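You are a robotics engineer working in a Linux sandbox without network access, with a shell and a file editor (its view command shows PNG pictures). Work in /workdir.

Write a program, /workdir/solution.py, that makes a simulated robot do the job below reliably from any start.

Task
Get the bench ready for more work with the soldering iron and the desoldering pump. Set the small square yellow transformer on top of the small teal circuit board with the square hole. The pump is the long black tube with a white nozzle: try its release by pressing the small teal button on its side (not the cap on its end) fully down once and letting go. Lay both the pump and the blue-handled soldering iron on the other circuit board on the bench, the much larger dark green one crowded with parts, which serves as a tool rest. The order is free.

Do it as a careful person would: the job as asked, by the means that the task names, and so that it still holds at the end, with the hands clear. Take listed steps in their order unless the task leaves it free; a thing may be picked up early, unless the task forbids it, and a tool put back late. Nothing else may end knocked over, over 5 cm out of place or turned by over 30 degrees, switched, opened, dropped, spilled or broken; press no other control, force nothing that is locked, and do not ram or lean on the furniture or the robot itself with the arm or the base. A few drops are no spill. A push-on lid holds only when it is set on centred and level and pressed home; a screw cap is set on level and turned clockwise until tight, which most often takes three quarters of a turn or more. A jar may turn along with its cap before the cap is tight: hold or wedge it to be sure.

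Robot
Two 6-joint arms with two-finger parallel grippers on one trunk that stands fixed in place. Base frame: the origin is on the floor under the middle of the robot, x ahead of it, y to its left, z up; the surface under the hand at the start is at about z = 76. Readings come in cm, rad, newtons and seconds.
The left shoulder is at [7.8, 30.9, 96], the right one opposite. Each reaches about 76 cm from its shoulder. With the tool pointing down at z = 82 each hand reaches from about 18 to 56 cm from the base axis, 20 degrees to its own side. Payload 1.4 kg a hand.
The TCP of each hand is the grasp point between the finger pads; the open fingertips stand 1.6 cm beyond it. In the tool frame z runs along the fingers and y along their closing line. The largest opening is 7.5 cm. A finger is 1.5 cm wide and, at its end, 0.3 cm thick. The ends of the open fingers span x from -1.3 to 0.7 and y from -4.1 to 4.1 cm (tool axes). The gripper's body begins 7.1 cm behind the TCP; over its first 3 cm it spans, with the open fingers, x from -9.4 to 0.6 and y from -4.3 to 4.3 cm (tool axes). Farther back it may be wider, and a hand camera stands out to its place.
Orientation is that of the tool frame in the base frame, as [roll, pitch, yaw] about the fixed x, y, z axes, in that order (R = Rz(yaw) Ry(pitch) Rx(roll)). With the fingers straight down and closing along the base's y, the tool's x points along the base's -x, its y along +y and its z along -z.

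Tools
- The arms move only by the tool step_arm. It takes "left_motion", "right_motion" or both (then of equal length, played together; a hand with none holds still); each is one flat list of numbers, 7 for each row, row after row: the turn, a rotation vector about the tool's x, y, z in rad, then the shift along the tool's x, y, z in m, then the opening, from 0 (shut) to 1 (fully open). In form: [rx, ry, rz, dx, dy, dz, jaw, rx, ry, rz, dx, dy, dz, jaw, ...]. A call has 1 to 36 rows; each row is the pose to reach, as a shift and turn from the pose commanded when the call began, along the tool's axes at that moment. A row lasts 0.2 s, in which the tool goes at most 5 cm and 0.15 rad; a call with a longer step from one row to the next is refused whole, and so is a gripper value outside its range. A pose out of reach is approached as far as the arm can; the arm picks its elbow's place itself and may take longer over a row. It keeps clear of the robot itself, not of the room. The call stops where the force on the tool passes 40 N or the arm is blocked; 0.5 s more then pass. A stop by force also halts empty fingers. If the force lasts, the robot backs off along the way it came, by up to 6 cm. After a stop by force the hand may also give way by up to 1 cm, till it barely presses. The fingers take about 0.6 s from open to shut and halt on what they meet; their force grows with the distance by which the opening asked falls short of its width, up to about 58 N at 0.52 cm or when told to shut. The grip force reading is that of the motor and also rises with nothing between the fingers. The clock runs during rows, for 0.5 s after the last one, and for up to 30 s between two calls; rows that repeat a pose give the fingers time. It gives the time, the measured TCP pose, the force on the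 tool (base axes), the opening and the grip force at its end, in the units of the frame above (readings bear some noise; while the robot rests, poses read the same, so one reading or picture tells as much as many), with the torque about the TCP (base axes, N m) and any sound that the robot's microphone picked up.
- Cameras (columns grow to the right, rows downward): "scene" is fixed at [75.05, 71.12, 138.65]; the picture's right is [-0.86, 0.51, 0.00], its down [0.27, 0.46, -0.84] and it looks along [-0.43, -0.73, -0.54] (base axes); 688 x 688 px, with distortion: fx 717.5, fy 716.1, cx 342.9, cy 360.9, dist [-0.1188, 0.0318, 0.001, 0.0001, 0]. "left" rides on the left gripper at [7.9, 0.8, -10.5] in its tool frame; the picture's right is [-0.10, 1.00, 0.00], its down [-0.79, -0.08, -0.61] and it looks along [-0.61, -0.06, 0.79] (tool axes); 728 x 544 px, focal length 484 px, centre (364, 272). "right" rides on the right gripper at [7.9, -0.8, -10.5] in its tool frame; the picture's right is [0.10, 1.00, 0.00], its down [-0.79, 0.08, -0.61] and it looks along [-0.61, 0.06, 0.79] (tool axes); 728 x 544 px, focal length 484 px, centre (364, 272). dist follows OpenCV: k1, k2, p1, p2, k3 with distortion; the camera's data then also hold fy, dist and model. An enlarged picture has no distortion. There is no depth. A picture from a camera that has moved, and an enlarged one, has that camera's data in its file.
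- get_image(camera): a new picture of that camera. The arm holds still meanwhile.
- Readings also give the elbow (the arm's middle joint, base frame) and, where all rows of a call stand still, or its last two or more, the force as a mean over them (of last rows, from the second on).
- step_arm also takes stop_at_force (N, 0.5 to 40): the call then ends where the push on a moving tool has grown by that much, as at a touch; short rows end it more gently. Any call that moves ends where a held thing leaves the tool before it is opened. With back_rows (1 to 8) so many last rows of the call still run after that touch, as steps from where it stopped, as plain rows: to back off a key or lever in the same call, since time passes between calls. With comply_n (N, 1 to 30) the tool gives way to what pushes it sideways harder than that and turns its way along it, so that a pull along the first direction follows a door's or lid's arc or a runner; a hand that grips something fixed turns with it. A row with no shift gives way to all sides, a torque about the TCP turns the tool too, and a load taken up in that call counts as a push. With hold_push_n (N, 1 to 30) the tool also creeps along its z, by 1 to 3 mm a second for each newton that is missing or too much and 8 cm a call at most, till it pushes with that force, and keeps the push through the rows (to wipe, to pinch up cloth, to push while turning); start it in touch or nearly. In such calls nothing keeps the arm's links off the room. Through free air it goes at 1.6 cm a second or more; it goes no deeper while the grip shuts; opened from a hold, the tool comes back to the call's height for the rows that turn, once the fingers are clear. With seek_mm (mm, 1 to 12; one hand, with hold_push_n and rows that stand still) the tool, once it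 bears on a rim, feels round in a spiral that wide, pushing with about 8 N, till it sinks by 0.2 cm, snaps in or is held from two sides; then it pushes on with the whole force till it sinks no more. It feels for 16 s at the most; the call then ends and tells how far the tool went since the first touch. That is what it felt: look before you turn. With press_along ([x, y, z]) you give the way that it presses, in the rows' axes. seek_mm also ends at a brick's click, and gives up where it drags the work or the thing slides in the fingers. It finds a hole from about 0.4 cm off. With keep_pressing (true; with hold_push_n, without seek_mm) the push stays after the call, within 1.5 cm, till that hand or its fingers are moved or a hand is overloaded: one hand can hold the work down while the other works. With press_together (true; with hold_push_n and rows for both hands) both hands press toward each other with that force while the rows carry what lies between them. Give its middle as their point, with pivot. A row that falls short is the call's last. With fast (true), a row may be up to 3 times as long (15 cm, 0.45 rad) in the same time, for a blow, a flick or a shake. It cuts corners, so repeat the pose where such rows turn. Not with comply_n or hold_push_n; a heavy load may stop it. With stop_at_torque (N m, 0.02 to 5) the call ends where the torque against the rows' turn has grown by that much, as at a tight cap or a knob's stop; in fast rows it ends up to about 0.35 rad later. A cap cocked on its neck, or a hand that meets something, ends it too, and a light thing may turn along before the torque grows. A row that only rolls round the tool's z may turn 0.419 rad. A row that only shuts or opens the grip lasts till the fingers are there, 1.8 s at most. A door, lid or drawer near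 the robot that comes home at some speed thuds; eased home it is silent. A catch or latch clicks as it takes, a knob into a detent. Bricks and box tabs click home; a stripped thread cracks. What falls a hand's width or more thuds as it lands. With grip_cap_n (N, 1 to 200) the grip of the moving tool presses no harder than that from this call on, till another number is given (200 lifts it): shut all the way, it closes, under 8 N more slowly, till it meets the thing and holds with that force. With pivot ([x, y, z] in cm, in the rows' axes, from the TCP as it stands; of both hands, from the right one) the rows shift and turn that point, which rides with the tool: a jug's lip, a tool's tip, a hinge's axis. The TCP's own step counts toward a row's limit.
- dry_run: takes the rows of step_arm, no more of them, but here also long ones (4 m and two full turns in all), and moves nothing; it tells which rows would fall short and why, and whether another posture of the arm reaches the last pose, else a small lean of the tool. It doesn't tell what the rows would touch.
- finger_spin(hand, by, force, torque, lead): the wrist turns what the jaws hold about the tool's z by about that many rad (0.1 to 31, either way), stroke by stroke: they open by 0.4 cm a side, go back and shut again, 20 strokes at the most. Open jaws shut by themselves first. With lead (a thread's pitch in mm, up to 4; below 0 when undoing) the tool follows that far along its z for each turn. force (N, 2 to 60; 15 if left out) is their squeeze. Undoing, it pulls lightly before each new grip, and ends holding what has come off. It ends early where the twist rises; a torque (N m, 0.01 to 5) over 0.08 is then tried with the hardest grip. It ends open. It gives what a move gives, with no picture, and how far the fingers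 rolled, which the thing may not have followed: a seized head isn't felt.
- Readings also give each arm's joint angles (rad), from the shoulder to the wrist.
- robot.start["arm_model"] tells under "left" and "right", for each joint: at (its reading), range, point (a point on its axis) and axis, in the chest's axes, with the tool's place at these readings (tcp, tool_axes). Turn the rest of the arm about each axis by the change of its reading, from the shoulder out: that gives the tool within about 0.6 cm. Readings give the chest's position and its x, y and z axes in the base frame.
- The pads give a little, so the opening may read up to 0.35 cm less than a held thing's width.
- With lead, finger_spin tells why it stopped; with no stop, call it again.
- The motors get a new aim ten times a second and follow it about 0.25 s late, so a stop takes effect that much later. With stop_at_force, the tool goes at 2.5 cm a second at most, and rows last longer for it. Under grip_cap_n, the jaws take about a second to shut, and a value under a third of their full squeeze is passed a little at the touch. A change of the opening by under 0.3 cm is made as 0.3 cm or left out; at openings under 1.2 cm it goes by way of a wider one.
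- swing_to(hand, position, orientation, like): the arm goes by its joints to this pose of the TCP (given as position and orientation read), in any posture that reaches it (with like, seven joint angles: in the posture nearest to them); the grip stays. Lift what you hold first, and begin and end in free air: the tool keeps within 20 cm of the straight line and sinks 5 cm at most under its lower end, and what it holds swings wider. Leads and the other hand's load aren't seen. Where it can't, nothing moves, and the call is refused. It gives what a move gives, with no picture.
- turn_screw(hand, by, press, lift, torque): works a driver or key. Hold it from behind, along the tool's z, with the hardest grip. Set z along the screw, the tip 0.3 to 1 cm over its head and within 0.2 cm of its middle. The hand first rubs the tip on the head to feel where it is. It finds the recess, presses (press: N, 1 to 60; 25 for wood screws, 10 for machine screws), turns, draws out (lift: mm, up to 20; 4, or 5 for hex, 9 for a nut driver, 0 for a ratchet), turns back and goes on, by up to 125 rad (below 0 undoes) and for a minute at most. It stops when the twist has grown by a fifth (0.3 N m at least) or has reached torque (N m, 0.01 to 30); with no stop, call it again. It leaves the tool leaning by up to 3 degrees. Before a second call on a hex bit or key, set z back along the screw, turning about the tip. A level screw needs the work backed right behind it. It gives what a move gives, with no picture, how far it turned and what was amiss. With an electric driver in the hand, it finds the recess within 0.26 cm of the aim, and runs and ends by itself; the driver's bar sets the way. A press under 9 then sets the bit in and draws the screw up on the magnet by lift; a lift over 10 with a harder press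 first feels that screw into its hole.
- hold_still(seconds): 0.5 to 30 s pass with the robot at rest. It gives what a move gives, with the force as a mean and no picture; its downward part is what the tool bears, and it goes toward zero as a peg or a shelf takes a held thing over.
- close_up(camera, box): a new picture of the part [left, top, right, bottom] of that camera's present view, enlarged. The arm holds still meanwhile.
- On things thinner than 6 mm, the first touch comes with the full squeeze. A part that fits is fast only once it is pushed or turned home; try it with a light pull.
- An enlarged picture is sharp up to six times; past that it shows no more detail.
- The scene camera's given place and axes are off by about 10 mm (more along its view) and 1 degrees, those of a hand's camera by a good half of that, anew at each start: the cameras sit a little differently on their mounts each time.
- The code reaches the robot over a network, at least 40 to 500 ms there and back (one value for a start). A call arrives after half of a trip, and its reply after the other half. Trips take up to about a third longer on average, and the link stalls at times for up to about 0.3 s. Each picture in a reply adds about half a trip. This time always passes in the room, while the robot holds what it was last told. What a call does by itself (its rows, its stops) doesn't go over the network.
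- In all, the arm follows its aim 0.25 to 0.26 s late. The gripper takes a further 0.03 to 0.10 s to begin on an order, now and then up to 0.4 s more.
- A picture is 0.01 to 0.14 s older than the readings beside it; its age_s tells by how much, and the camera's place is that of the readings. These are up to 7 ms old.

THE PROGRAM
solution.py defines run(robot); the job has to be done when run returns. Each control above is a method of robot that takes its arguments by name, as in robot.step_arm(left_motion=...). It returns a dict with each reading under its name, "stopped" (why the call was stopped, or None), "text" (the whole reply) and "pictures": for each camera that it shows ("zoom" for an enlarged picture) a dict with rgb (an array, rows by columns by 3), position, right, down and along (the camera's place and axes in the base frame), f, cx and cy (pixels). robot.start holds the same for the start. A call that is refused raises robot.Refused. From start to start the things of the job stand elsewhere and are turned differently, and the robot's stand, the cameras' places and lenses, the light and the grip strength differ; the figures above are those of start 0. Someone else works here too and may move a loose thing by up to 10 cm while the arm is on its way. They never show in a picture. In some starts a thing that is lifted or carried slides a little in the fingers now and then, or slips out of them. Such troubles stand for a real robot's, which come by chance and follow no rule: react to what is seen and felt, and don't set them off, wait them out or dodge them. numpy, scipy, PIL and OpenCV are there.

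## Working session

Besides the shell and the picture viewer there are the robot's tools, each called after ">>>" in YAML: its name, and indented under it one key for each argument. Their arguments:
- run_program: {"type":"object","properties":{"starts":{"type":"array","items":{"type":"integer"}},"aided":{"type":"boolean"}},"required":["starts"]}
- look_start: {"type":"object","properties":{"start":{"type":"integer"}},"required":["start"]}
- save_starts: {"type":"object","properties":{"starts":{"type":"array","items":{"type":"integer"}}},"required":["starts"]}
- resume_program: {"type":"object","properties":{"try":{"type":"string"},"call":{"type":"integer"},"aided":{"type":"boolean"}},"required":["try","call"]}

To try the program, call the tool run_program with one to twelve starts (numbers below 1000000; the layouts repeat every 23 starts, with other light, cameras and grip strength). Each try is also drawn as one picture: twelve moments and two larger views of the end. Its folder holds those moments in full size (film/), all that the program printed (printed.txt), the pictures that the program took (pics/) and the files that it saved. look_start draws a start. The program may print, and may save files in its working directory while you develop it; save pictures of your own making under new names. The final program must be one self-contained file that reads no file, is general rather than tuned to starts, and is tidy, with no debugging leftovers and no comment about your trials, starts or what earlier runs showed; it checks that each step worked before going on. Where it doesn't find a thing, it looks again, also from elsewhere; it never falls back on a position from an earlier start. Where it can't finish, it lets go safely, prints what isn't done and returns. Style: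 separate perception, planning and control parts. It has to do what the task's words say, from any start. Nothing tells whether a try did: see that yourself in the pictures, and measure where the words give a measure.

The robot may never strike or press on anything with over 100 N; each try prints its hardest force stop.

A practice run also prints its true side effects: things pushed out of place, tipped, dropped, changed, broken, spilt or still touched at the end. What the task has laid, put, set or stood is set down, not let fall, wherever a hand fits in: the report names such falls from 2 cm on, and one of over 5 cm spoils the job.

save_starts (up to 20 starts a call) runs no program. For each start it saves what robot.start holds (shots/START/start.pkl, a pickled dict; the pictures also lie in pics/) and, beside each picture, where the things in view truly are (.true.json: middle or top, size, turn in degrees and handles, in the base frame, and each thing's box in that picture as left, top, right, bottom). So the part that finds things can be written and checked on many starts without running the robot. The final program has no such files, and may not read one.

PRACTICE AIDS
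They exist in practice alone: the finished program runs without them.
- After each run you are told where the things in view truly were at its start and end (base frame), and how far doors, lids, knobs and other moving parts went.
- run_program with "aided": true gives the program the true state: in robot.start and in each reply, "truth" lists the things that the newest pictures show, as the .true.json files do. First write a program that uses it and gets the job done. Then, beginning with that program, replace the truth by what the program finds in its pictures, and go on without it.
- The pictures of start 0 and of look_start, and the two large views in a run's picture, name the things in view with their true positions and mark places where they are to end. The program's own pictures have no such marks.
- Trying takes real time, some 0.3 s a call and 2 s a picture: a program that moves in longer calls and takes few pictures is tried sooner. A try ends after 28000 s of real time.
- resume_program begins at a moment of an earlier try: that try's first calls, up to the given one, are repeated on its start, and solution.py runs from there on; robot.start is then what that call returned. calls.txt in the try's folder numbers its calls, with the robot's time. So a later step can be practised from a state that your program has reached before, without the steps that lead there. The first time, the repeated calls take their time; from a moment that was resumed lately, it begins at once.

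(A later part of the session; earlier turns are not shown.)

```bash
cd /workdir && cat src/20_camera.py
```

```text
# ----------------------------------------------------------------------------------------------
# Perception: pictures and calibration
# ----------------------------------------------------------------------------------------------

# Edges of a fully open finger in the tool frame, with the number of samples on each.
FINGER_EDGES = [
    ((0.52, 3.89, 1.60), (0.25, 3.80, 1.73), 4), ((0.25, 3.80, 1.73), (-0.80, 3.75, 1.45), 8),
    ((-0.80, 3.75, 1.45), (-4.32, 3.92, -2.56), 30), ((0.52, 3.89, 1.60), (0.53, 4.08, 1.54), 4),
    ((0.53, 4.08, 1.54), (0.55, 4.53, -1.17), 16), ((0.55, 4.53, -1.17), (0.58, 5.76, -4.20), 24),
    ((0.47, 4.08, -5.48), (-0.72, 4.12, -5.43), 10), ((0.50, 3.78, 0.59), (0.53, 4.10, -4.91), 16),
]
FINGER_HULL = np.array([(0.6, 3.7, 1.7), (0.6, 4.1, 1.7), (-0.9, 3.7, 1.6), (0.6, 6.2, -4.8),
                        (0.6, 6.3, -7.0), (0.6, 4.0, -7.0), (-7.5, 4.0, -6.0), (-7.5, 5.0, -6.0)])
PALM_HULL = np.array(list(itertools.product((0.8, -9.4), (-7.0, 7.0), (-6.0, -9.0))))
MIRROR = np.array([1.0, -1.0, 1.0])


def disc(radius):
    size = 2 * int(round(radius)) + 1
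    return cv2.getStructuringElement(cv2.MORPH_ELLIPSE, (size, size))


def sample(image, pixels, outside=0.0):
    return map_coordinates(image, [pixels[..., 1], pixels[..., 0]], order=1, cval=outside)


class View:
    """A hand camera's picture, placed in the base frame by the arm's calibration."""

    def __init__(self, picture, hand, model, angles, opening):
        self.rgb = np.ascontiguousarray(picture["rgb"])
        self.hand, self.model, self.angles, self.opening = hand, model, angles, opening
        self.focal = picture["f"]
        self.centre = np.array([picture["cx"], picture["cy"]]) - 0.5
        axes = np.array([picture["right"], picture["down"], picture["along"]]).T
        read_camera = pose_of(picture["position"], turn(turn_vector(axes)))
        self.read_mount = inverse(model.read_pose(angles)) @ read_camera
        self.place()

    def place(self):
        self.mount = self.read_mount @ self.model.mount_error
        self.tool = self.model.true_pose(self.angles)
        self.camera = self.tool @ self.mount
        self.eye = self.camera[:3, 3]

    def project(self, points, camera=None):
        local = transform(inverse(self.camera if camera is None else camera), points)
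        return local[..., :2] / np.maximum(local[..., 2:], 0.1) * self.focal + self.centre

    def local_rays(self, pixels):
        flat = (np.asarray(pixels, float) - self.centre) / self.focal
        return np.concatenate([flat, np.ones_like(flat[..., :1])], axis=-1)

    def on_level(self, pixels, z):
        """Where the pixels' rays meet the level z."""
        rays = self.local_rays(pixels) @ self.camera[:3, :3].T
        return self.eye + rays * (z - self.eye[2]) / np.minimum(rays[..., 2:], -1e-3)

    def from_above(self, image, corner, size, scale, z):
        """The image laid on the level z; rows run along x and columns along y from `corner`."""
        lens = np.array([[self.focal, 0, self.centre[0]], [0, self.focal, self.centre[1]], [0, 0, 1]])
        grid = np.column_stack([[0, 1 / scale, 0], [1 / scale, 0, 0], np.r_[corner[:2], z] - self.eye])
        warp = lens @ self.camera[:3, :3].T @ grid
        rows, columns = int(size[0] * scale), int(size[1] * scale)
        flat = cv2.warpPerspective(image, warp, (columns, rows), flags=cv2.WARP_INVERSE_MAP | cv2.INTER_LINEAR)
        depth = warp[2, 0] * np.arange(columns) + warp[2, 1] * np.arange(rows)[:, None] + warp[2, 2]
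        flat[depth < 2] = 0
        return flat

    @cached_property
    def free(self):
        """1 where the hand itself does not fill the picture."""
        mask = np.ones(self.rgb.shape[:2], np.uint8)
        finger = FINGER_HULL - [0, (FULL_OPENING - self.opening) / 2, 0]
        for hull in (finger, finger * MIRROR, PALM_HULL):
            cv2.fillConvexPoly(mask, cv2.convexHull(self.project(hull, self.mount).astype(np.int32)), 0)
        return cv2.erode(mask, disc(2))


def small_pose(values):
    return pose_of(values[:3], turn(values[3:] * DEG))


class FingerFit:
    """Finds the open fingers as the edges that all of a hand's pictures have in common."""

    def __init__(self, views):
        self.view = views[0]
        points = np.vstack([np.linspace(a, b, 2 * n + 1)[1::2] for a, b, n in FINGER_EDGES])
        tangents = np.vstack([[np.subtract(b, a)] * n for a, b, n in FINGER_EDGES])
        self.points, tangents = np.vstack([points, points * MIRROR]), np.vstack([tangents, tangents * MIRROR])
        edges = np.percentile([self.edge_strength(view) for view in views], 30, axis=0).astype(np.float32)
        ridges = cv2.GaussianBlur(edges, (0, 0), 1.5) - cv2.GaussianBlur(edges, (0, 0), 6)
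        wide = cv2.GaussianBlur(np.maximum(ridges, 0), (0, 0), 4)
        local = transform(inverse(self.view.read_mount), self.points[::2])
        shifts = np.array(list(itertools.product(np.arange(-2.1, 2.11, 0.15), repeat=3)))
        scores = sample(wide, self.view.project(local - shifts[:, None], np.eye(4))).mean(axis=1)
        self.error = np.r_[shifts[scores.argmax()], 0, 0, 0]
        for reach in (10, 7, 5, 4):
            mount = self.view.read_mount @ small_pose(self.error)
            pixels = self.view.project(self.points, mount)
            self.normals = unit(self.view.project(self.points + 0.01 * tangents, mount) - pixels)[:, ::-1] * [1, -1]
            steps = np.arange(-reach, reach + 0.1, 0.25)
            profile = sample(ridges, pixels[:, None] + self.normals[:, None] * steps[:, None])
            self.found = pixels + self.normals * steps[profile.argmax(axis=1), None]
            self.seen = profile.max(axis=1) > 0.05
            self.error = least_squares(self.misses, self.error, loss="soft_l1").x

    @staticmethod
    def edge_strength(view):
        image = np.log(cv2.GaussianBlur(view.rgb.astype(np.float32), (0, 0), 1.2) + 10)
        slope = np.sqrt((cv2.Sobel(image, -1, 1, 0) ** 2 + cv2.Sobel(image, -1, 0, 1) ** 2).sum(axis=2))
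        return slope / (slope + 0.3)

    def misses(self, error):
        pixels = self.view.project(self.points, self.view.read_mount @ small_pose(error))
        return np.r_[np.sum((pixels - self.found) * self.normals, axis=1) * self.seen, error / 0.45]


def bench_features(view):
    """Features of the picture laid flat: pixels, descriptors, places, and which are off the boards."""
    scale, span = 14, 60
    corner = view.eye + 20 * view.camera[:3, 2] - span / 2

    def flat(image):
        return view.from_above(image, corner, (span, span), scale, BENCH_Z)

    grey = cv2.createCLAHE(3, (6, 6)).apply(cv2.cvtColor(view.rgb, cv2.COLOR_RGB2GRAY))
    mask = cv2.erode(flat(view.free), disc(7))
    keys, descriptors = cv2.SIFT_create(1500, contrastThreshold=0.02).detectAndCompute(flat(grey), mask)
    if len(keys) < 20:
        return None
    places = np.array([[corner[0] + k.pt[1] / scale, corner[1] + k.pt[0] / scale, BENCH_Z] for k in keys])
    pixels = view.project(places)
    smooth = cv2.GaussianBlur(view.rgb.astype(np.float32), (0, 0), 3)
    green = cv2.dilate((smooth[..., 1] > 1.15 * smooth[..., 0]).astype(np.uint8), disc(25))
    return pixels, descriptors, places[:, :2], sample(green, pixels) == 0


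def match_views(views):
    """For features seen twice: both views' numbers, both rays, and whether it lies on the bench."""
    features, matcher, found = [bench_features(view) for view in views], cv2.BFMatcher(), []
    for i, j in itertools.combinations([n for n, f in enumerate(features) if f], 2):
        (pixels_i, marks_i, places_i, bare), (pixels_j, marks_j, places_j, _) = features[i], features[j]
        pairs = [(m.queryIdx, m.trainIdx) for m, second in matcher.knnMatch(marks_i, marks_j, k=2)
                 if m.distance < 0.78 * second.distance and norm(places_i[m.queryIdx] - places_j[m.trainIdx]) < 12]
        if len(pairs) < 12:
            continue
        a, b = np.array(pairs).T
        inliers = cv2.findHomography(places_i[a], places_j[b], cv2.RANSAC, 0.8)[1]
        kept = np.flatnonzero(inliers)
        if len(kept) < 10:
            continue
        for group in (kept[bare[a[kept]]], kept[~bare[a[kept]]]):
            found += [(i, j, views[i].local_rays(pixels_i[a[k]]), views[j].local_rays(pixels_j[b[k]]), bare[a[k]])
                      for k in group[::len(group) // 30 + 1]]
    return [np.array(column) for column in zip(*found)]


def calibrate(models, views):
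    """Fits joint offsets, sag and camera mounts so that all views agree on the bench top."""
    fingers = {hand: FingerFit([view for view in views if view.hand == hand]) for hand in HANDS}
    for view in views:
        view.model.mount_error = small_pose(fingers[view.hand].error)
        view.place()
    matches = match_views(views)
    if not matches or len(matches[0]) < 100:
        raise StepFailed("the hand cameras see too little of the bench")
    first, second, rays_first, rays_second, bare = matches
    torques = [view.model.gravity_torques(view.angles) for view in views]
    usual = np.array([0, 0, 0, 0, 0, 0, 0.04, 0.08, 0.7, 0, 0, 0])
    spread = np.array([1.5, 0.8, 0.8, 3.0, 2.0, 3.0, 0.04, 0.06, 0.3, 0.6, 0.6, 0.6])
    play = np.array([0, 0, 0, 0, 0.25 * DEG, 0])

    def adopt(values):
        for hand, own in zip(HANDS, values[:36].reshape(2, 18)):
            models[hand].offsets = own[:6] * DEG
            models[hand].softness = np.array([0, own[6], own[7], own[8], own[8], 0]) * DEG
            models[hand].base_shift = own[9:12]
            models[hand].mount_error = small_pose(own[12:])

    def on_bench(cameras, rays):
        slopes = np.einsum("nij,nj->ni", cameras[:, :3, :3], rays)
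        slopes = slopes[:, :2] / np.maximum(-slopes[:, 2:], 0.1)
        heights = cameras[:, 2, 3] - BENCH_Z
        return cameras[:, :2, 3] + slopes * heights[:, None], slopes, heights * (1 + norm(slopes) ** 2) ** 0.75

    def misses(values, tolerance):
        adopt(values)
        cameras = np.array([
            pose_of(v.model.base_shift) @ v.model.read_pose(v.angles + v.model.offsets + v.model.softness * torque + play * own)
            @ v.read_mount @ v.model.mount_error for v, torque, own in zip(views, torques, values[36:])])
        a, slope_a, range_a = on_bench(cameras[first], rays_first)
        b, slope_b, range_b = on_bench(cameras[second], rays_second)
        gap = (a - b) * (views[0].focal / np.hypot(range_a, range_b))[:, None]
        parallax = unit(slope_a - slope_b)
        pixels = np.r_[gap[:, 0] * parallax[:, 1] - gap[:, 1] * parallax[:, 0], np.sum(gap * parallax, axis=1)[bare]]
        parts = [0.7 * np.sign(pixels) * np.sqrt(np.log1p((pixels / tolerance) ** 2)), values[36:]]
        for hand, own in zip(HANDS, values[:36].reshape(2, 18)):
            parts += [(own[:12] - usual) / spread, np.arcsinh(fingers[hand].misses(own[12:]))]
        return np.concatenate(parts)

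    values = np.r_[usual, fingers["left"].error, usual, fingers["right"].error, np.zeros(len(views))]
    for tolerance in (15.0, 3.0, 0.7):
        values = least_squares(misses, values, args=(tolerance,), max_nfev=10, ftol=1e-4).x
    adopt(values)
    for view in views:
        view.place()
    return misses(values, 0.7), len(first), bare.sum(), values
```

```bash
cd /workdir && cat src/30_find.py
```

```text
# ----------------------------------------------------------------------------------------------
# Perception: the things. A thing's pose has its x axis along its length.
# ----------------------------------------------------------------------------------------------

IRON, PUMP, TRANSFORMER = "soldering iron", "desoldering pump", "transformer"
GREEN_BOARD, TEAL_BOARD = "green board", "teal board"
SIZE = {IRON: np.array([21.8, 2.6, 2.2]), PUMP: np.array([20.0, 2.2, 2.2]),
        TRANSFORMER: np.array([3.0, 2.9, 1.3]), GREEN_BOARD: np.array([21.0, 17.0, 1.5]),
        TEAL_BOARD: np.array([11.5, 10.0, 1.7])}
HOLE_MIDDLE, HOLE_SIZE = np.array([-1.6, 2.0, 0.0]), np.array([2.8, 3.6])
# The pump's x points to its nozzle and its z along the button; the iron's x points to its tip.
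CAP, BUTTON, NOZZLE = np.array([-9.0, 0, 0]), np.array([-2.92, 0, 1.3]), np.array([9.25, 0, 0])
PUMP_MARKS = [(CAP, "teal", 0.6, 2.6), (BUTTON, "teal", 0.1, 1.3), (NOZZLE, "white", 0.25, 2.0)]
HANDLE_RINGS = [(-7.9, 0.68), (-5.0, 0.85), (-1.1, 0.92)]
WHEEL = np.array([-6.0, 0, 0.7])
CORNERS = np.array(list(itertools.product((-0.5, 0.5), repeat=3)))


@dataclass
class Blob:
    middle: np.ndarray
    area: float
    outline: np.ndarray
    cut: np.ndarray


class Colours:
    """A view's colour masks and their blobs."""

    def __init__(self, view):
        self.view, self.found = view, {}
        red, green, blue = cv2.GaussianBlur(view.rgb.astype(np.float32), (0, 0), 0.9).transpose(2, 0, 1)
        top, bottom = np.maximum.reduce([red, green, blue]), np.minimum.reduce([red, green, blue])
        self.grey = (red + green + blue) / 3
        greenish = (green > 1.22 * red + 4) & (blue < 1.3 * green) & (blue > 0.65 * green)
        self.masks = {
            "greenish": greenish,
            "teal": greenish & (green - red > 55) & (green > 1.7 * red),
            "bright board": (green > 105) & (green > 0.93 * red) & (blue > 0.75 * green) & (blue < 1.25 * green),
            "white": (bottom > 115) & (bottom > 0.75 * top),
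            "blue": (blue > 1.35 * green) & (blue > 1.6 * red) & (blue > 75),
            "yellow": (red > 0.8 * green) & (green > 0.8 * red)
                      & ((green > 165) | ((green > 1.25 * blue + 8) & (green > 60))),
            "dark": (top < 135) & (top - bottom < 40),
        }

    def share(self, colour, points):
        """The share of the visible points that have this colour, or nan."""
        pixels = self.view.project(points)
        visible = sample(self.view.free, pixels) > 0
        if visible.sum() < 3:
            return np.nan
        return sample(self.masks[colour].astype(np.float32), pixels[visible]).mean()

    def blobs(self, colour, close=0, open_=1):
        if (colour, close, open_) not in self.found:
            mask = self.masks[colour].astype(np.uint8)
            mask = cv2.morphologyEx(mask, cv2.MORPH_CLOSE, disc(close))
            mask = cv2.morphologyEx(mask, cv2.MORPH_OPEN, disc(open_)) & self.view.free
            inner = cv2.erode(self.view.free, disc(2), borderValue=0)
            blobs = []
            for contour in cv2.findContours(mask, cv2.RETR_LIST, cv2.CHAIN_APPROX_NONE)[0]:
                moments, outline = cv2.moments(contour), contour[:, 0]
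                if moments["m00"] > 8 and cv2.contourArea(contour, True) < 0:
                    middle = np.array([moments["m10"], moments["m01"]]) / moments["m00"]
                    cut = inner[outline[:, 1], outline[:, 0]] == 0
                    blobs.append(Blob(middle, moments["m00"] + len(outline) / 2, outline.astype(float), cut))
            self.found[colour, close, open_] = blobs
        return self.found[colour, close, open_]

    def pixel_size(self, point):
        return max(transform(inverse(self.view.camera), point)[2], 1.0) / self.view.focal

    def sized(self, blobs, z, least, most):
        """The blobs that would be of this area (cm2) on the level z, with their places there."""
        places = [self.view.on_level(blob.middle, z) for blob in blobs]
        return [(blob, place) for blob, place in zip(blobs, places)
                if least < blob.area * self.pixel_size(place) ** 2 < most and norm(place - self.view.eye) < 55]


def level_pose(position, yaw):
    return pose_of(position, turn([0, 0, yaw]))


def nudged(pose, change):
    """The pose shifted along the base's axes, turned about z, tipped, and rolled about its length."""
    across = unit(np.cross(UP, pose[:3, 0]))
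    rotation = turn(UP * change[3]) @ turn(across * change[4]) @ pose[:3, :3] @ turn([change[5], 0, 0])
    return pose_of(pose[:3, 3] + change[:3], rotation)


def refine(guess, spread, misses):
    """The pose near `guess` that makes `misses` least; `spread` tells how far it may be off."""
    fit = least_squares(lambda change: np.r_[misses(nudged(guess, change * spread)), change],
                        np.zeros(6), loss="soft_l1", diff_step=None, max_nfev=30)
    return nudged(guess, fit.x * spread)


def mean_share(sights, colour, points, unseen):
    shares = [share for share in (sight.share(colour, points) for sight in sights) if not np.isnan(share)]
    return np.mean(shares) if shares else unseen


def along(pose, start, end, across=0.0):
    return transform(pose, np.linspace([start, across, 0], [end, across, 0], 12))


def outline_misses(sight, blobs, points):
    """How far (cm) the points' outline lies from that of the blobs, in each of 16 directions."""
    outline, cut = np.vstack([b.outline for b in blobs]), np.concatenate([b.cut for b in blobs])
    slant = yaw_of(np.linalg.svd(outline - outline.mean(axis=0), full_matrices=False)[2][0])
    directions = np.array([heading(slant + k * np.pi / 8)[:2] for k in range(16)]).T
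    extents = outline @ directions
    misses = (sight.view.project(points) @ directions).max(axis=0) - extents.max(axis=0) - 0.5
    hidden = (cut[:, None] & (extents > extents.max(axis=0) - 2)).any(axis=0)
    return np.where(hidden, np.minimum(misses, 0), misses) * sight.pixel_size(points.mean(axis=0))


def best_of(candidates, least):
    score, pose = max(candidates, key=lambda candidate: candidate[0], default=(-np.inf, None))
    return pose if score >= least else None


def distinct(poses, distance=1.0, angle=0.3):
    kept = []
    for pose in poses:
        if all(norm(pose[:3, 3] - other[:3, 3]) > distance or norm(pose[:3, 0] - other[:3, 0]) > angle
               for other in kept):
            kept.append(pose)
    return kept


def pump_marks(sights, pose, gate):
    """The blobs that show the cap, the button and the nozzle of a pump near this pose."""
    marks = []
    for sight, (index, (spot, colour, least, most)) in itertools.product(sights, enumerate(PUMP_MARKS)):
        point = transform(pose, spot * [1, 1, 0 if gate > 1 else 1])
        size, pixel = sight.pixel_size(point), sight.view.project(point)
        blobs = [b for b in sight.blobs(colour) if least < b.area * size ** 2 < most and b.cut.mean() < 0.1]
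        blob = min(blobs, key=lambda b: norm(b.middle - pixel), default=None)
        if blob and norm(blob.middle - pixel) * size < gate:
            marks.append((index, sight, blob.middle, size))
    return marks


def fit_pump(sights, guess, spread, gates=(1.9, 0.4)):
    """The pump's pose near a guess, and the marks that bear it out."""
    pose, marks = guess, []
    for gate in gates:
        marks = pump_marks(sights, pose, gate)
        if not marks:
            break

        def misses(pose):
            return np.concatenate([(sight.view.project(transform(pose, PUMP_MARKS[index][0])) - pixel) * size / 0.06
                                   for index, sight, pixel, size in marks])
        pose = refine(guess, spread, misses)
    return pose, pump_marks(sights, pose, 0.3) if marks else []


def find_pump(sights, floor):
    guesses, z = [], floor + SIZE[PUMP][2] / 2
    for sight in sights:
        seen = [[place for _, place in sight.sized(sight.blobs(colour), z + 0.8 * spot[2], least, most)]
                for spot, colour, least, most in PUMP_MARKS]
        for i, j in itertools.combinations(range(3), 2):
            start, end = PUMP_MARKS[i][0][0], PUMP_MARKS[j][0][0]
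            for a, b in itertools.product(seen[i], seen[j]):
                if abs(norm(b[:2] - a[:2]) - (end - start)) < 0.8 + 0.06 * (end - start):
                    yaw = yaw_of(b - a)
                    guess = level_pose(np.r_[a[:2], z] - start * heading(yaw), yaw)
                    if not sight.share("dark", along(guess, -1.5, 7)) < 0.6:
                        guesses.append(guess)
    candidates = []
    for guess in distinct(guesses, 0.7, 0.07):
        pose, marks = fit_pump(sights, guess, np.array([3, 3, 0.5, 0.5, 0.03, 1.5]))
        kinds = {mark[0] for mark in marks}
        flat = level_pose(pose[:3, 3], yaw_of(pose[:3, 0]))
        tube = np.vstack([along(flat, -1.5, 6.5, across) for across in (-0.5, 0.5)])
        black = mean_share(sights, "dark", tube, 0.0) - mean_share(sights, "greenish", tube, 0.0)
        if len(kinds) >= 2 and black > 0.6:
            candidates.append((len(kinds) + len(marks) / len(sights) + 4 * black, pose))
    return best_of(candidates, 7.2)


def handle_points(pose, eye):
    """The part of the blue handle's surface that faces a camera at `eye`."""
    towards = transform(inverse(pose), eye)
    angles = np.arctan2(towards[2], towards[1]) + np.linspace(-1.5, 1.5, 13)
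    return transform(pose, [[x, r * np.cos(a), r * np.sin(a)] for x, r in HANDLE_RINGS for a in angles])


def handle_blobs(sight, pose, gate):
    """The blue blobs that lie along the handle of an iron near this pose."""
    axis = along(pose, HANDLE_RINGS[0][0], HANDLE_RINGS[-1][0])
    size, pixels = sight.pixel_size(axis[6]), sight.view.project(axis)
    blobs = [b for b in sight.blobs("blue", close=2) if norm(pixels - b.middle).min() * size < gate]
    return blobs if sum(b.area for b in blobs) * size ** 2 > 2.5 else []


def fit_iron(sights, guess, spread):
    """The iron's pose near a guess, the views that show its handle, and how well it fits (cm)."""
    shown = [(sight, blobs) for sight in sights for blobs in [handle_blobs(sight, guess, 1.0)] if blobs]
    if not shown:
        return guess, [], np.inf

    def misses(pose):
        return np.concatenate([outline_misses(s, blobs, handle_points(pose, s.view.eye)) for s, blobs in shown]) / 0.1
    pose = refine(guess, spread, misses)
    return pose, [sight for sight, _ in shown], 0.1 * np.mean(np.minimum(abs(misses(pose)), 6))


def find_iron(sights, floor):
    guesses, z = [], floor + SIZE[IRON][2] / 2
    middle = (HANDLE_RINGS[0][0] + HANDLE_RINGS[-1][0]) / 2
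    for sight in sights:
        for blob, _ in sight.sized(sight.blobs("blue", close=2), z, 3.5, 22):
            outline = sight.view.on_level(blob.outline, z)[:, :2].astype(np.float32)
            centre, sides, degrees = cv2.minAreaRect(outline)
            if 4 < max(sides) < 11 and 1.2 < min(sides) < 4.5:
                for yaw in degrees * DEG + (sides[1] > sides[0]) * np.pi / 2 + np.array([0, np.pi]):
                    guesses.append(level_pose(np.r_[centre, z] - middle * heading(yaw), yaw))
    candidates = []
    for guess in distinct(guesses, 1.5):
        pose, shown, miss = fit_iron(sights, nudged(guess, [0, 0, 0, 0, -0.05, 0]), np.array([2, 2, 0.4, 0.3, 0.02, 1e-3]))
        if miss < 0.25:
            grip = np.vstack([along(pose, 0, 3.5, across) for across in (-0.7, 0.7)])
            wheel = transform(pose, WHEEL + CORNERS * [0.5, 1.0, 0.1])
            opposite = wheel + 2 * (middle - WHEEL[0]) * pose[:3, 0]
            pointing = mean_share(shown, "blue", opposite, 0.5) - mean_share(shown, "blue", wheel, 0.5)
            black = mean_share(shown, "dark", grip, 0.7)
            candidates.append((len(shown) / len(sights) + pointing + 2 * black - 5 * miss, pose))
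    return best_of(candidates, 1.2)


def transformer_blobs(sight):
    return sight.blobs("yellow", close=1, open_=5)


def fit_transformer(sights, guess, spread, gate=1.5):
    """The transformer's pose near a guess, the views that show it, and how well it fits (cm)."""
    shown = []
    for sight in sights:
        size, pixel = sight.pixel_size(guess[:3, 3]), sight.view.project(guess[:3, 3])
        shown += [(sight, [b]) for b in transformer_blobs(sight)
                  if norm(b.middle - pixel) * size < gate and 4 < b.area * size ** 2 < 20]
    if not shown:
        return guess, [], np.inf

    def misses(pose):
        corners = transform(pose, CORNERS * (SIZE[TRANSFORMER] - 0.1))
        return np.concatenate([outline_misses(sight, blobs, corners) for sight, blobs in shown]) / 0.08
    pose = refine(guess, spread, misses)
    return pose, [sight for sight, _ in shown], 0.08 * np.mean(abs(misses(pose)))


def pin_contrast(sights, pose):
    """How striped the picture is beyond the two ends of the transformer, where its pins would be."""
    contrasts = [0.0]
    for sight, end in itertools.product(sights, (-1, 1)):
        spots = [[[end * x, y, -0.1] for y in np.linspace(-1.1, 1.1, 34)] for x in np.linspace(1.7, 2.5, 7)]
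        pixels = sight.view.project(transform(pose, spots))
        body = cv2.convexHull(sight.view.project(transform(pose, CORNERS * SIZE[TRANSFORMER])).astype(np.float32))
        clear = [cv2.pointPolygonTest(body, tuple(line[17]), True) < -1 for line in pixels]
        grey = np.log(sample(sight.grey, pixels) + 20)[clear & (sample(sight.view.free, pixels) > 0).all(axis=1)]
        if len(grey):
            ripple = abs(2 * grey[:, 4:-4] - grey[:, :-8] - grey[:, 8:])
            contrasts.append(np.median(ripple, axis=1).max())
    return max(contrasts)


def find_transformer(sights, floor):
    guesses, z = [], floor + SIZE[TRANSFORMER][2] / 2
    for sight in sights:
        for blob, place in sight.sized(transformer_blobs(sight), z, 6.5, 18):
            if blob.cut.mean() < 0.15:
                guesses.append(min((level_pose(place, yaw) for yaw in np.arange(0, 90, 10) * DEG), key=lambda pose: np.std(
                    outline_misses(sight, [blob], transform(pose, CORNERS * SIZE[TRANSFORMER])))))
    candidates = []
    for guess in distinct(guesses, 1.0, 2.0):
        pose, shown, miss = fit_transformer(sights, guess, np.array([1, 1, 0.4, 0.3, 1e-3, 1e-3]))
        if miss < 0.2:
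            pose = max(pose, pose @ level_pose((0, 0, 0), np.pi / 2), key=lambda turned: pin_contrast(shown, turned))
            candidates.append((len(shown) / len(sights) - 4 * miss, pose))
    return best_of(candidates, -np.inf)


def find_board(sights, name):
    """Slides the board's rectangle over a top view in which board counts 1 and bench -1."""
    scale, corner, span = 2.5, np.array([8.0, -65.0]), (70, 130)
    z = BENCH_Z + (SIZE[name][2] if name == TEAL_BOARD else 0.2)
    layers = 0
    for sight in sights:
        masks = np.dstack([sight.masks["greenish"], sight.masks["bright board"], sight.masks["teal"], sight.view.free])
        masks = cv2.blur((masks * sight.view.free[..., None]).astype(np.float32), (5, 5))
        layers = layers + sight.view.from_above(masks, corner, span, scale, z)
    seen = (layers[..., 3] > 0.9).astype(np.float32)
    greenish, bright, teal = (layers[..., :3] / np.maximum(layers[..., 3:], 0.9)).transpose(2, 0, 1)
    near_green = cv2.dilate((greenish > 0.5).astype(np.uint8), disc(3 * scale))
    board = cv2.morphologyEx(np.maximum(np.minimum(1.5 * greenish, 1), bright * near_green), cv2.MORPH_CLOSE, disc(2))
    vivid = cv2.morphologyEx(np.maximum(bright * near_green, teal), cv2.MORPH_OPEN, disc(4))
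    own = np.maximum(bright * near_green, teal) if name == TEAL_BOARD else board - 0.7 * vivid
    inside, outside = ((2 * layer - 1).astype(np.float32) * seen for layer in (own, np.maximum(own, board * (name == TEAL_BOARD))))
    steps = np.arange(-40, 41) / scale
    grid = np.stack(np.meshgrid(steps, steps, indexing="ij"), axis=-1)
    candidates = []
    for yaw in np.arange(0, 180, 2) * DEG:
        beyond = (abs(grid @ turn([0, 0, yaw])[:2, :2]) - SIZE[name][:2] / 2).max(axis=-1)
        body = np.clip(0.5 - beyond * scale, 0, 1)
        rim = np.clip(0.5 - (beyond - 1.5) * scale, 0, 1) - body
        filled = cv2.filter2D(inside, -1, body / body.sum(), borderType=cv2.BORDER_CONSTANT)
        score = filled - 0.6 * cv2.filter2D(outside, -1, rim / rim.sum(), borderType=cv2.BORDER_CONSTANT)
        cell = np.unravel_index(score.argmax(), score.shape)
        position = np.r_[corner + np.array(cell) / scale, BENCH_Z + SIZE[name][2] / 2]
        candidates.append((score[cell], level_pose(position, yaw)))
    pose = best_of(candidates, 0.6)
    if pose is not None and name == TEAL_BOARD:
        hole = HOLE_MIDDLE + CORNERS * [1.2, 1.8, 0] + [0, 0, SIZE[name][2] / 2]
        pose = max(pose, pose @ level_pose((0, 0, 0), np.pi),
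                   key=lambda turned: mean_share(sights, "dark", transform(turned, hole), 0.3))
    return pose


def find(name, sights, floor=BENCH_Z):
    """The thing's pose as these views show it, or None; `floor` is about what it lies on."""
    if name in (GREEN_BOARD, TEAL_BOARD):
        return find_board(sights, name)
    return {IRON: find_iron, PUMP: find_pump, TRANSFORMER: find_transformer}[name](sights, floor)
```

```bash
cd /workdir && cat dev/common.py dev/t.py dev/lib0.py dev/e3.py dev/cal.py
```

```text
import glob,pickle,sys,time,os
_src=''.join(open(f).read() for f in sorted(glob.glob('/workdir/src/[0-9]*.py')))
open('/workdir/dev/_sol.py','w').write(_src)
from _sol import *
import _sol
np.set_printoptions(precision=2, suppress=True, linewidth=200)
def load_old(run,cal=True):
    st=pickle.load(open(run+'/start.pkl','rb')); L=[l for l in pickle.load(open(run+'/log.pkl','rb')) if l['cam']!='scene']
    M={h:ArmModel(st,h) for h in HANDS}
    if cal:
        for h,v in pickle.load(open(run+'/cal.pkl','rb')).items(): M[h].offsets,M[h].softness,M[h].base_shift,M[h].mount_error=v
    V=[View(l['pic'],l['cam'],M[l['cam']],np.array(l['state'][l['cam']+'_joint angles'])[ArmModel.JOINTS],l['state'][l['cam']+'_width']) for l in L]
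    T={}
    for l in L: T.update({x['name']:x for x in l['truth']})
    return M,V,T
NAMES={IRON:'soldering iron',PUMP:'desoldering pump',TRANSFORMER:'small transformer',GREEN_BOARD:'wide green scrap board',TEAL_BOARD:'power circuit board'}
SC=[]
_bo=_sol.best_of
def _best(c,l):
    SC[:]=sorted([round(float(x[0]),2) for x in c])[::-1][:3]; return _bo(c,l)
_sol.best_of=_best
def err(name,p,T):
    t=T[NAMES[name]]
    return np.r_[p[:3,3]-t['centre'],wrap(yaw_of(p[:3,0])-t['yaw']*DEG,np.pi if name in(GREEN_BOARD,TRANSFORMER) else 2*np.pi)/DEG]
from common import *
for s in sys.argv[1:]:
    M,V,T=load_old(f'../runs/005_start{s}')
    S=[Colours(v) for v in V]
    for name in NAMES:
        t=time.time(); p=find(name,S); dt=time.time()-t; sc=list(SC)
        if p is None: print(s,name,'NONE',sc); continue
        E=[];bad=[]
        for i,x in enumerate(S):
            q=find(name,[x])
            if q is not None:
                e=err(name,q,T)-err(name,p,T); e[3]=wrap(e[3],360)
                if norm(e[:2])>1.2 or abs(e[3])>10: bad.append((i,round(norm(e[:2])),round(e[3]),SC[0]))
                else: E.append(e)
        print(s,name[:8],err(name,p,T),sc[:2],f'{dt:.1f}s',len(E),abs(np.array(E)).max(0),'BAD' if bad else '',*bad, (p[:3,2]+T['pump release button']['axis']) if name==PUMP else '')
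import numpy as np, pickle, cv2, time
from scipy.spatial.transform import Rotation as Rot
np.set_printoptions(precision=2, suppress=True, linewidth=200)
DOWN = np.diag([-1.0, 1.0, -1.0])
def ori(yaw=0, pitch=0, roll=0):
    """degrees. yaw: heading of tool -x; pitch: fingers lean ahead; roll about heading"""
    return (Rot.from_euler('z', yaw, degrees=True) * Rot.from_euler('x', roll, degrees=True) * Rot.from_euler('y', -pitch, degrees=True)).as_matrix() @ DOWN
LOG=[]
class X:
    def __init__(s, robot):
        s.r = robot; s.last = robot.start
        s.cmd = {h: s.pose(h) for h in ('left','right')}
        s.jaw = {h: min(1,robot.start[h+'_width']/7.5) for h in ('left','right')}
    def pose(s, h):
        return np.array(s.last[h+'_position']), Rot.from_euler('xyz', s.last[h+'_orientation']).as_matrix()
    def rows(s,h,p,R,jaw,step,hold):
        p0,R0 = s.cmd[h]
        d = R0.T@(p-p0); rv = Rot.from_matrix(R0.T@R).as_rotvec()
        n = int(max(1,np.ceil(np.linalg.norm(d)/step),np.ceil(np.linalg.norm(rv)/0.13)))
        rows=[]
        for i in list(range(1,n+1))+[n]*hold:
            rows += list(rv*i/n)+list(d*i/n/100)+[jaw]
        return [float(v) for v in rows]
    def go(s,h,p=None,R=None,jaw=None,step=3.0,hold=0,quiet=False,**kw):
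        p = s.cmd[h][0] if p is None else np.array(p,float)
        R = s.cmd[h][1] if R is None else R
        jaw = s.jaw[h] if jaw is None else jaw
        rep = s.r.step_arm(**{h+'_motion': s.rows(h,p,R,jaw,step,hold)}, **kw)
        s.last = rep; s.jaw[h]=jaw
        s.cmd[h] = (p,R)
        pm,Rm = s.pose(h)
        if not quiet: print(f"t{rep['time']:.1f}",h,'cmd',p,'err',pm-p,np.degrees(Rot.from_matrix(Rm@R.T).as_rotvec()),'F',rep[h+'_ft_force'],'w',rep[h+'_width'],rep[h+'_gripper_force'],rep['stopped'],list(rep['pictures']), rep.get('sound',''))
        if rep['stopped']: s.cmd[h]=(pm,Rm)
        return rep
    def pic(s,c,tag=''):
        rep = s.r.get_image(camera=c)
        LOG.append(dict(tag=tag,cam=c,pic=rep['pictures'][c],state={k:v for k,v in s.last.items() if k!='pictures'},truth=rep.get('truth'),text=rep['text']))
        return rep
    def save(s):
        pickle.dump(LOG,open('log.pkl','wb'))
def things(rep):
    t=rep['truth']
    if isinstance(t,dict): t=t['things']
    return {x['name']:x for x in t}
class Kin:
    def __init__(s, start, h):
        m=start['arm_model'][h]
        C=np.array(start['chest axes']).T; c=np.array(start['chest position'])
        s.idx=[0,1,3,4,5,6]
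        s.at=np.array(m['at'])[s.idx]; s.rng=np.array(m['range'])[s.idx]
        s.pt=np.array(m['point'])[s.idx]@C.T+c; s.ax=np.array(m['axis'])[s.idx]@C.T
        s.ax/=np.linalg.norm(s.ax,axis=1)[:,None]
        s.tcp=C@np.array(m['tcp'])+c; s.R=Rot.from_matrix(C@np.array(m['tool_axes']).T).as_matrix()
    def fk(s,q):
        R=np.eye(3); t=np.zeros(3); P=[];A=[]
        for p,a,d in zip(s.pt,s.ax,q-s.at):
            P.append(R@p+t);A.append(R@a)
            r=cv2.Rodrigues(a*d)[0]
            t=R@(p-r@p)+t; R=R@r
        return R@s.tcp+t,R@s.R,np.array(P),np.array(A)
    def ik(s,p,R,q=None,margin=0.04):
        q=s.at.copy() if q is None else q.copy()
        lo,hi=s.rng[:,0]+margin,s.rng[:,1]-margin
        hi=hi.copy(); hi[2]=min(hi[2],2.85)
        for i in range(60):
            t,r,P,A=s.fk(q)
            e=np.r_[(p-t)/20,cv2.Rodrigues(R@r.T)[0].ravel()]
            if np.linalg.norm(e)<1e-3: return q
            J=np.vstack([np.cross(A,t-P).T/20,A.T])
            dq=np.linalg.solve(J.T@J+1e-3*np.eye(6),J.T@e)
            q=np.clip(q+dq*min(1,0.4/np.abs(dq).max()),lo,hi)
        return None
def run(robot):
    x=X(robot)
    K={h:Kin(robot.start,h) for h in('left','right')}
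    pickle.dump(robot.start,open('start.pkl','wb'))
    x.go('left',[28,32,96],ori(0,0),quiet=True)
    for h,sg in (('right',-1),('left',1)):
        P=[(30,12,95,0,0,0),(38,5,90,-10,5,0),(50,12,87,-15,22,0),(38,14,87,-75,0,0),(40,12,86,0,5,-35),(40,18,84,0,0,15),(40,20,88,60,0,0),(32,24,86,-10,-18,0),(28,32,96,0,0,0)]
        for a,b,c,yw,pt,rl in P:
            p=np.array([a,sg*b,c],float); R=ori(sg*yw,pt,sg*rl)
            if K[h].ik(p,R) is None: print('skip',p); continue
            r=x.go(h,p,R,hold=1,quiet=True)
            if 'out of reach' in r['text']: print('OOR',p); x.cmd[h]=x.pose(h)
            x.pic(h)
    x.pic('scene')
    x.save()
from common import *
for run in sys.argv[1:]:
    M,V,T=load_old(run,False); t=time.time()
    r,n,nb,vals=calibrate(M,V)
    pickle.dump({h:(m.offsets,m.softness,m.base_shift,m.mount_error) for h,m in M.items()},open(run+'/cal.pkl','wb'))
    print(run,len(V),round(time.time()-t,1),n,nb,'med',np.median(abs(r[:n])).round(2),np.median(abs(r[n:n+nb])).round(2),'play',vals[36:].std().round(2))
    for h,m in M.items():
        d=np.array([v.tool[:3,3]-m.read_pose(v.angles)[:3,3] for v in V if v.hand==h])
        print('  ',h,m.offsets/DEG,m.softness[1:4]/DEG,m.base_shift,'dTCP',d.mean(0),'home',m.true_pose(m.home)[:3,3]-m.tool[:3,3])
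```

View /workdir/start0/pics/000_scene.png

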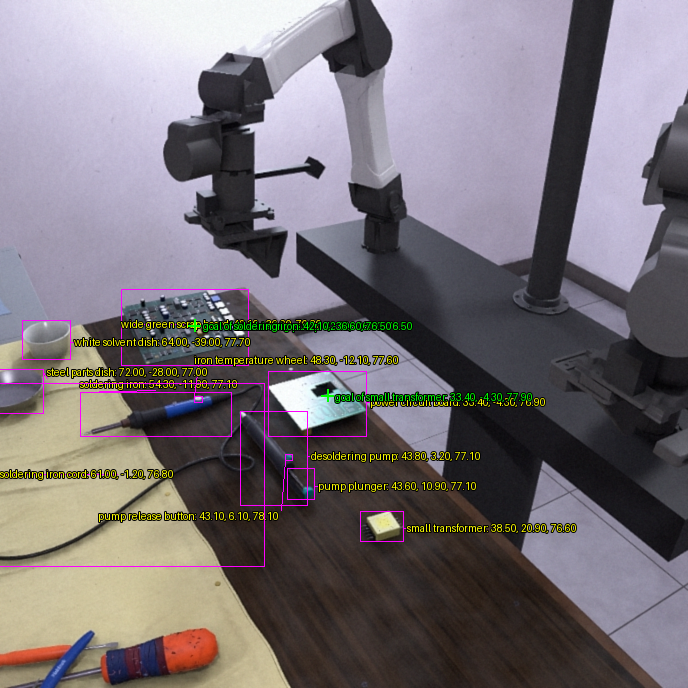

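```bash
cd /workdir && cat dev/mont.py; ls runs/005_start10 runs/005_start10/pics | head -60; cat shots/0/pics/*scene*.true.json | head -c 5000
```

```text
import sys
from PIL import Image, ImageDraw
out=sys.argv[1]; cols=int(sys.argv[2]); w=int(sys.argv[3]); fs=sys.argv[4:]
ims=[Image.open(f).convert('RGB') for f in fs]
h=max(int(i.height*w/i.width) for i in ims)
h=min(h,int(w*0.75)) if any(i.width>i.height for i in ims) else h
M=Image.new('RGB',(cols*w,((len(ims)+cols-1)//cols)*h))
for k,(i,f) in enumerate(zip(ims,fs)):
    s=min(w/i.width,h/i.height)
    i=i.resize((int(i.width*s),int(i.height*s)),Image.LANCZOS)
    ImageDraw.Draw(i).text((3,3),'/'.join(f.split('/')[-3:]).replace('/pics',''),fill=(255,0,0))
    M.paste(i,((k%cols)*w,(k//cols)*h))
M.save(out,quality=90)
runs/005_start10:
cal.pkl
calls.txt
film
film.png
log.pkl
pics
printed.txt
solution.py
start.pkl

runs/005_start10/pics:
000_left.json
000_left.png
000_right.json
000_right.png
000_scene.json
000_scene.png
003_right.json
003_right.png
006_right.json
006_right.png
008_right.json
008_right.png
011_right.json
011_right.png
013_right.json
013_right.png
016_right.json
016_right.png
018_right.json
018_right.png
021_right.json
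021_right.png
023_right.json
023_right.png
026_left.json
026_left.png
028_left.json
028_left.png
031_left.json
031_left.png
033_left.json
033_left.png
036_left.json
036_left.png
038_left.json
038_left.png
041_left.json
041_left.png
043_left.json
043_left.png
046_left.json
046_left.png
047_scene.json
047_scene.png
{"time_s": 0.0, "things": [{"name": "small transformer", "centre": [38.5, 20.9, 76.6], "size": [4.5, 2.9, 1.3], "yaw": 172.0, "tilt": 0, "foot_top_z": [76.0, 77.3], "box": [360, 511, 403, 541]}, {"name": "power circuit board", "centre": [33.4, -4.3, 76.9], "size": [11.5, 10.0, 1.7], "yaw": 88.0, "tilt": 0, "foot_top_z": [76.0, 77.7], "box": [268, 371, 366, 436]}, {"name": "pump release button", "centre": [43.1, 6.1, 78.1], "handles": [[43.0, 6.1, 78.4]], "moves": "slides", "axis": [0.49, 0.01, -0.87], "now": -0.0, "shut_open": [0.0, 0.2], "box": [285, 454, 292, 460]}, {"name": "desoldering pump", "centre": [43.8, 3.2, 77.1], "size": [20.0, 2.2, 2.2], "yaw": -89.0, "tilt": 15, "foot_top_z": [75.7, 78.4], "box": [240, 411, 307, 505]}, {"name": "wide green scrap board", "centre": [42.1, -36.6, 76.8], "size": [21.0, 17.0, 1.5], "yaw": -95.0, "tilt": 0, "foot_top_z": [76.0, 77.5], "box": [121, 289, 248, 365]}, {"name": "soldering iron", "centre": [54.3, -11.9, 77.1], "size": [21.8, 2.6, 2.6], "yaw": 2.0, "tilt": 4, "foot_top_z": [75.2, 79.1], "box": [80, 392, 231, 436]}, {"name": "iron temperature wheel", "centre": [48.3, -12.1, 77.6], "handles": [[48.3, -12.1, 77.7]], "moves": "turns", "axis": [0.05, 0.04, -1.0], "pivot": [48.3, -12.1, 77.5], "now": 25.0, "shut_open": [-125.0, 125.0], "box": [194, 396, 202, 402]}, {"name": "pump plunger", "centre": [43.6, 10.9, 77.1], "handles": [[43.6, 12.4, 77.1]], "moves": "slides", "axis": [0.02, -1.0, 0.0], "now": -0.0, "shut_open":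 [0.0, 4.0], "box": [287, 468, 314, 499]}, {"name": "soldering iron cord", "centre": [61.0, -1.2, 76.8], "corners": [[90.7, -6.0, 81.5], [79.3, 3.7, 76.2], [46.8, 3.7, 76.6], [39.2, -11.8, 77.2]], "top_z": 81.5, "box": [-29, 383, 264, 566]}, {"name": "white solvent dish", "centre": [64.0, -39.0, 77.7], "size": [7.6, 7.4, 3.5], "yaw": -90.0, "tilt": 0, "foot_top_z": [76.0, 79.5], "box": [22, 320, 70, 359]}, {"name": "steel parts dish", "centre": [72.0, -28.0, 77.0], "size": [10.0, 9.8, 1.9], "yaw": -90.0, "tilt": 0, "foot_top_z": [76.0, 77.9], "box": [-27, 369, 43, 413]}]}
```

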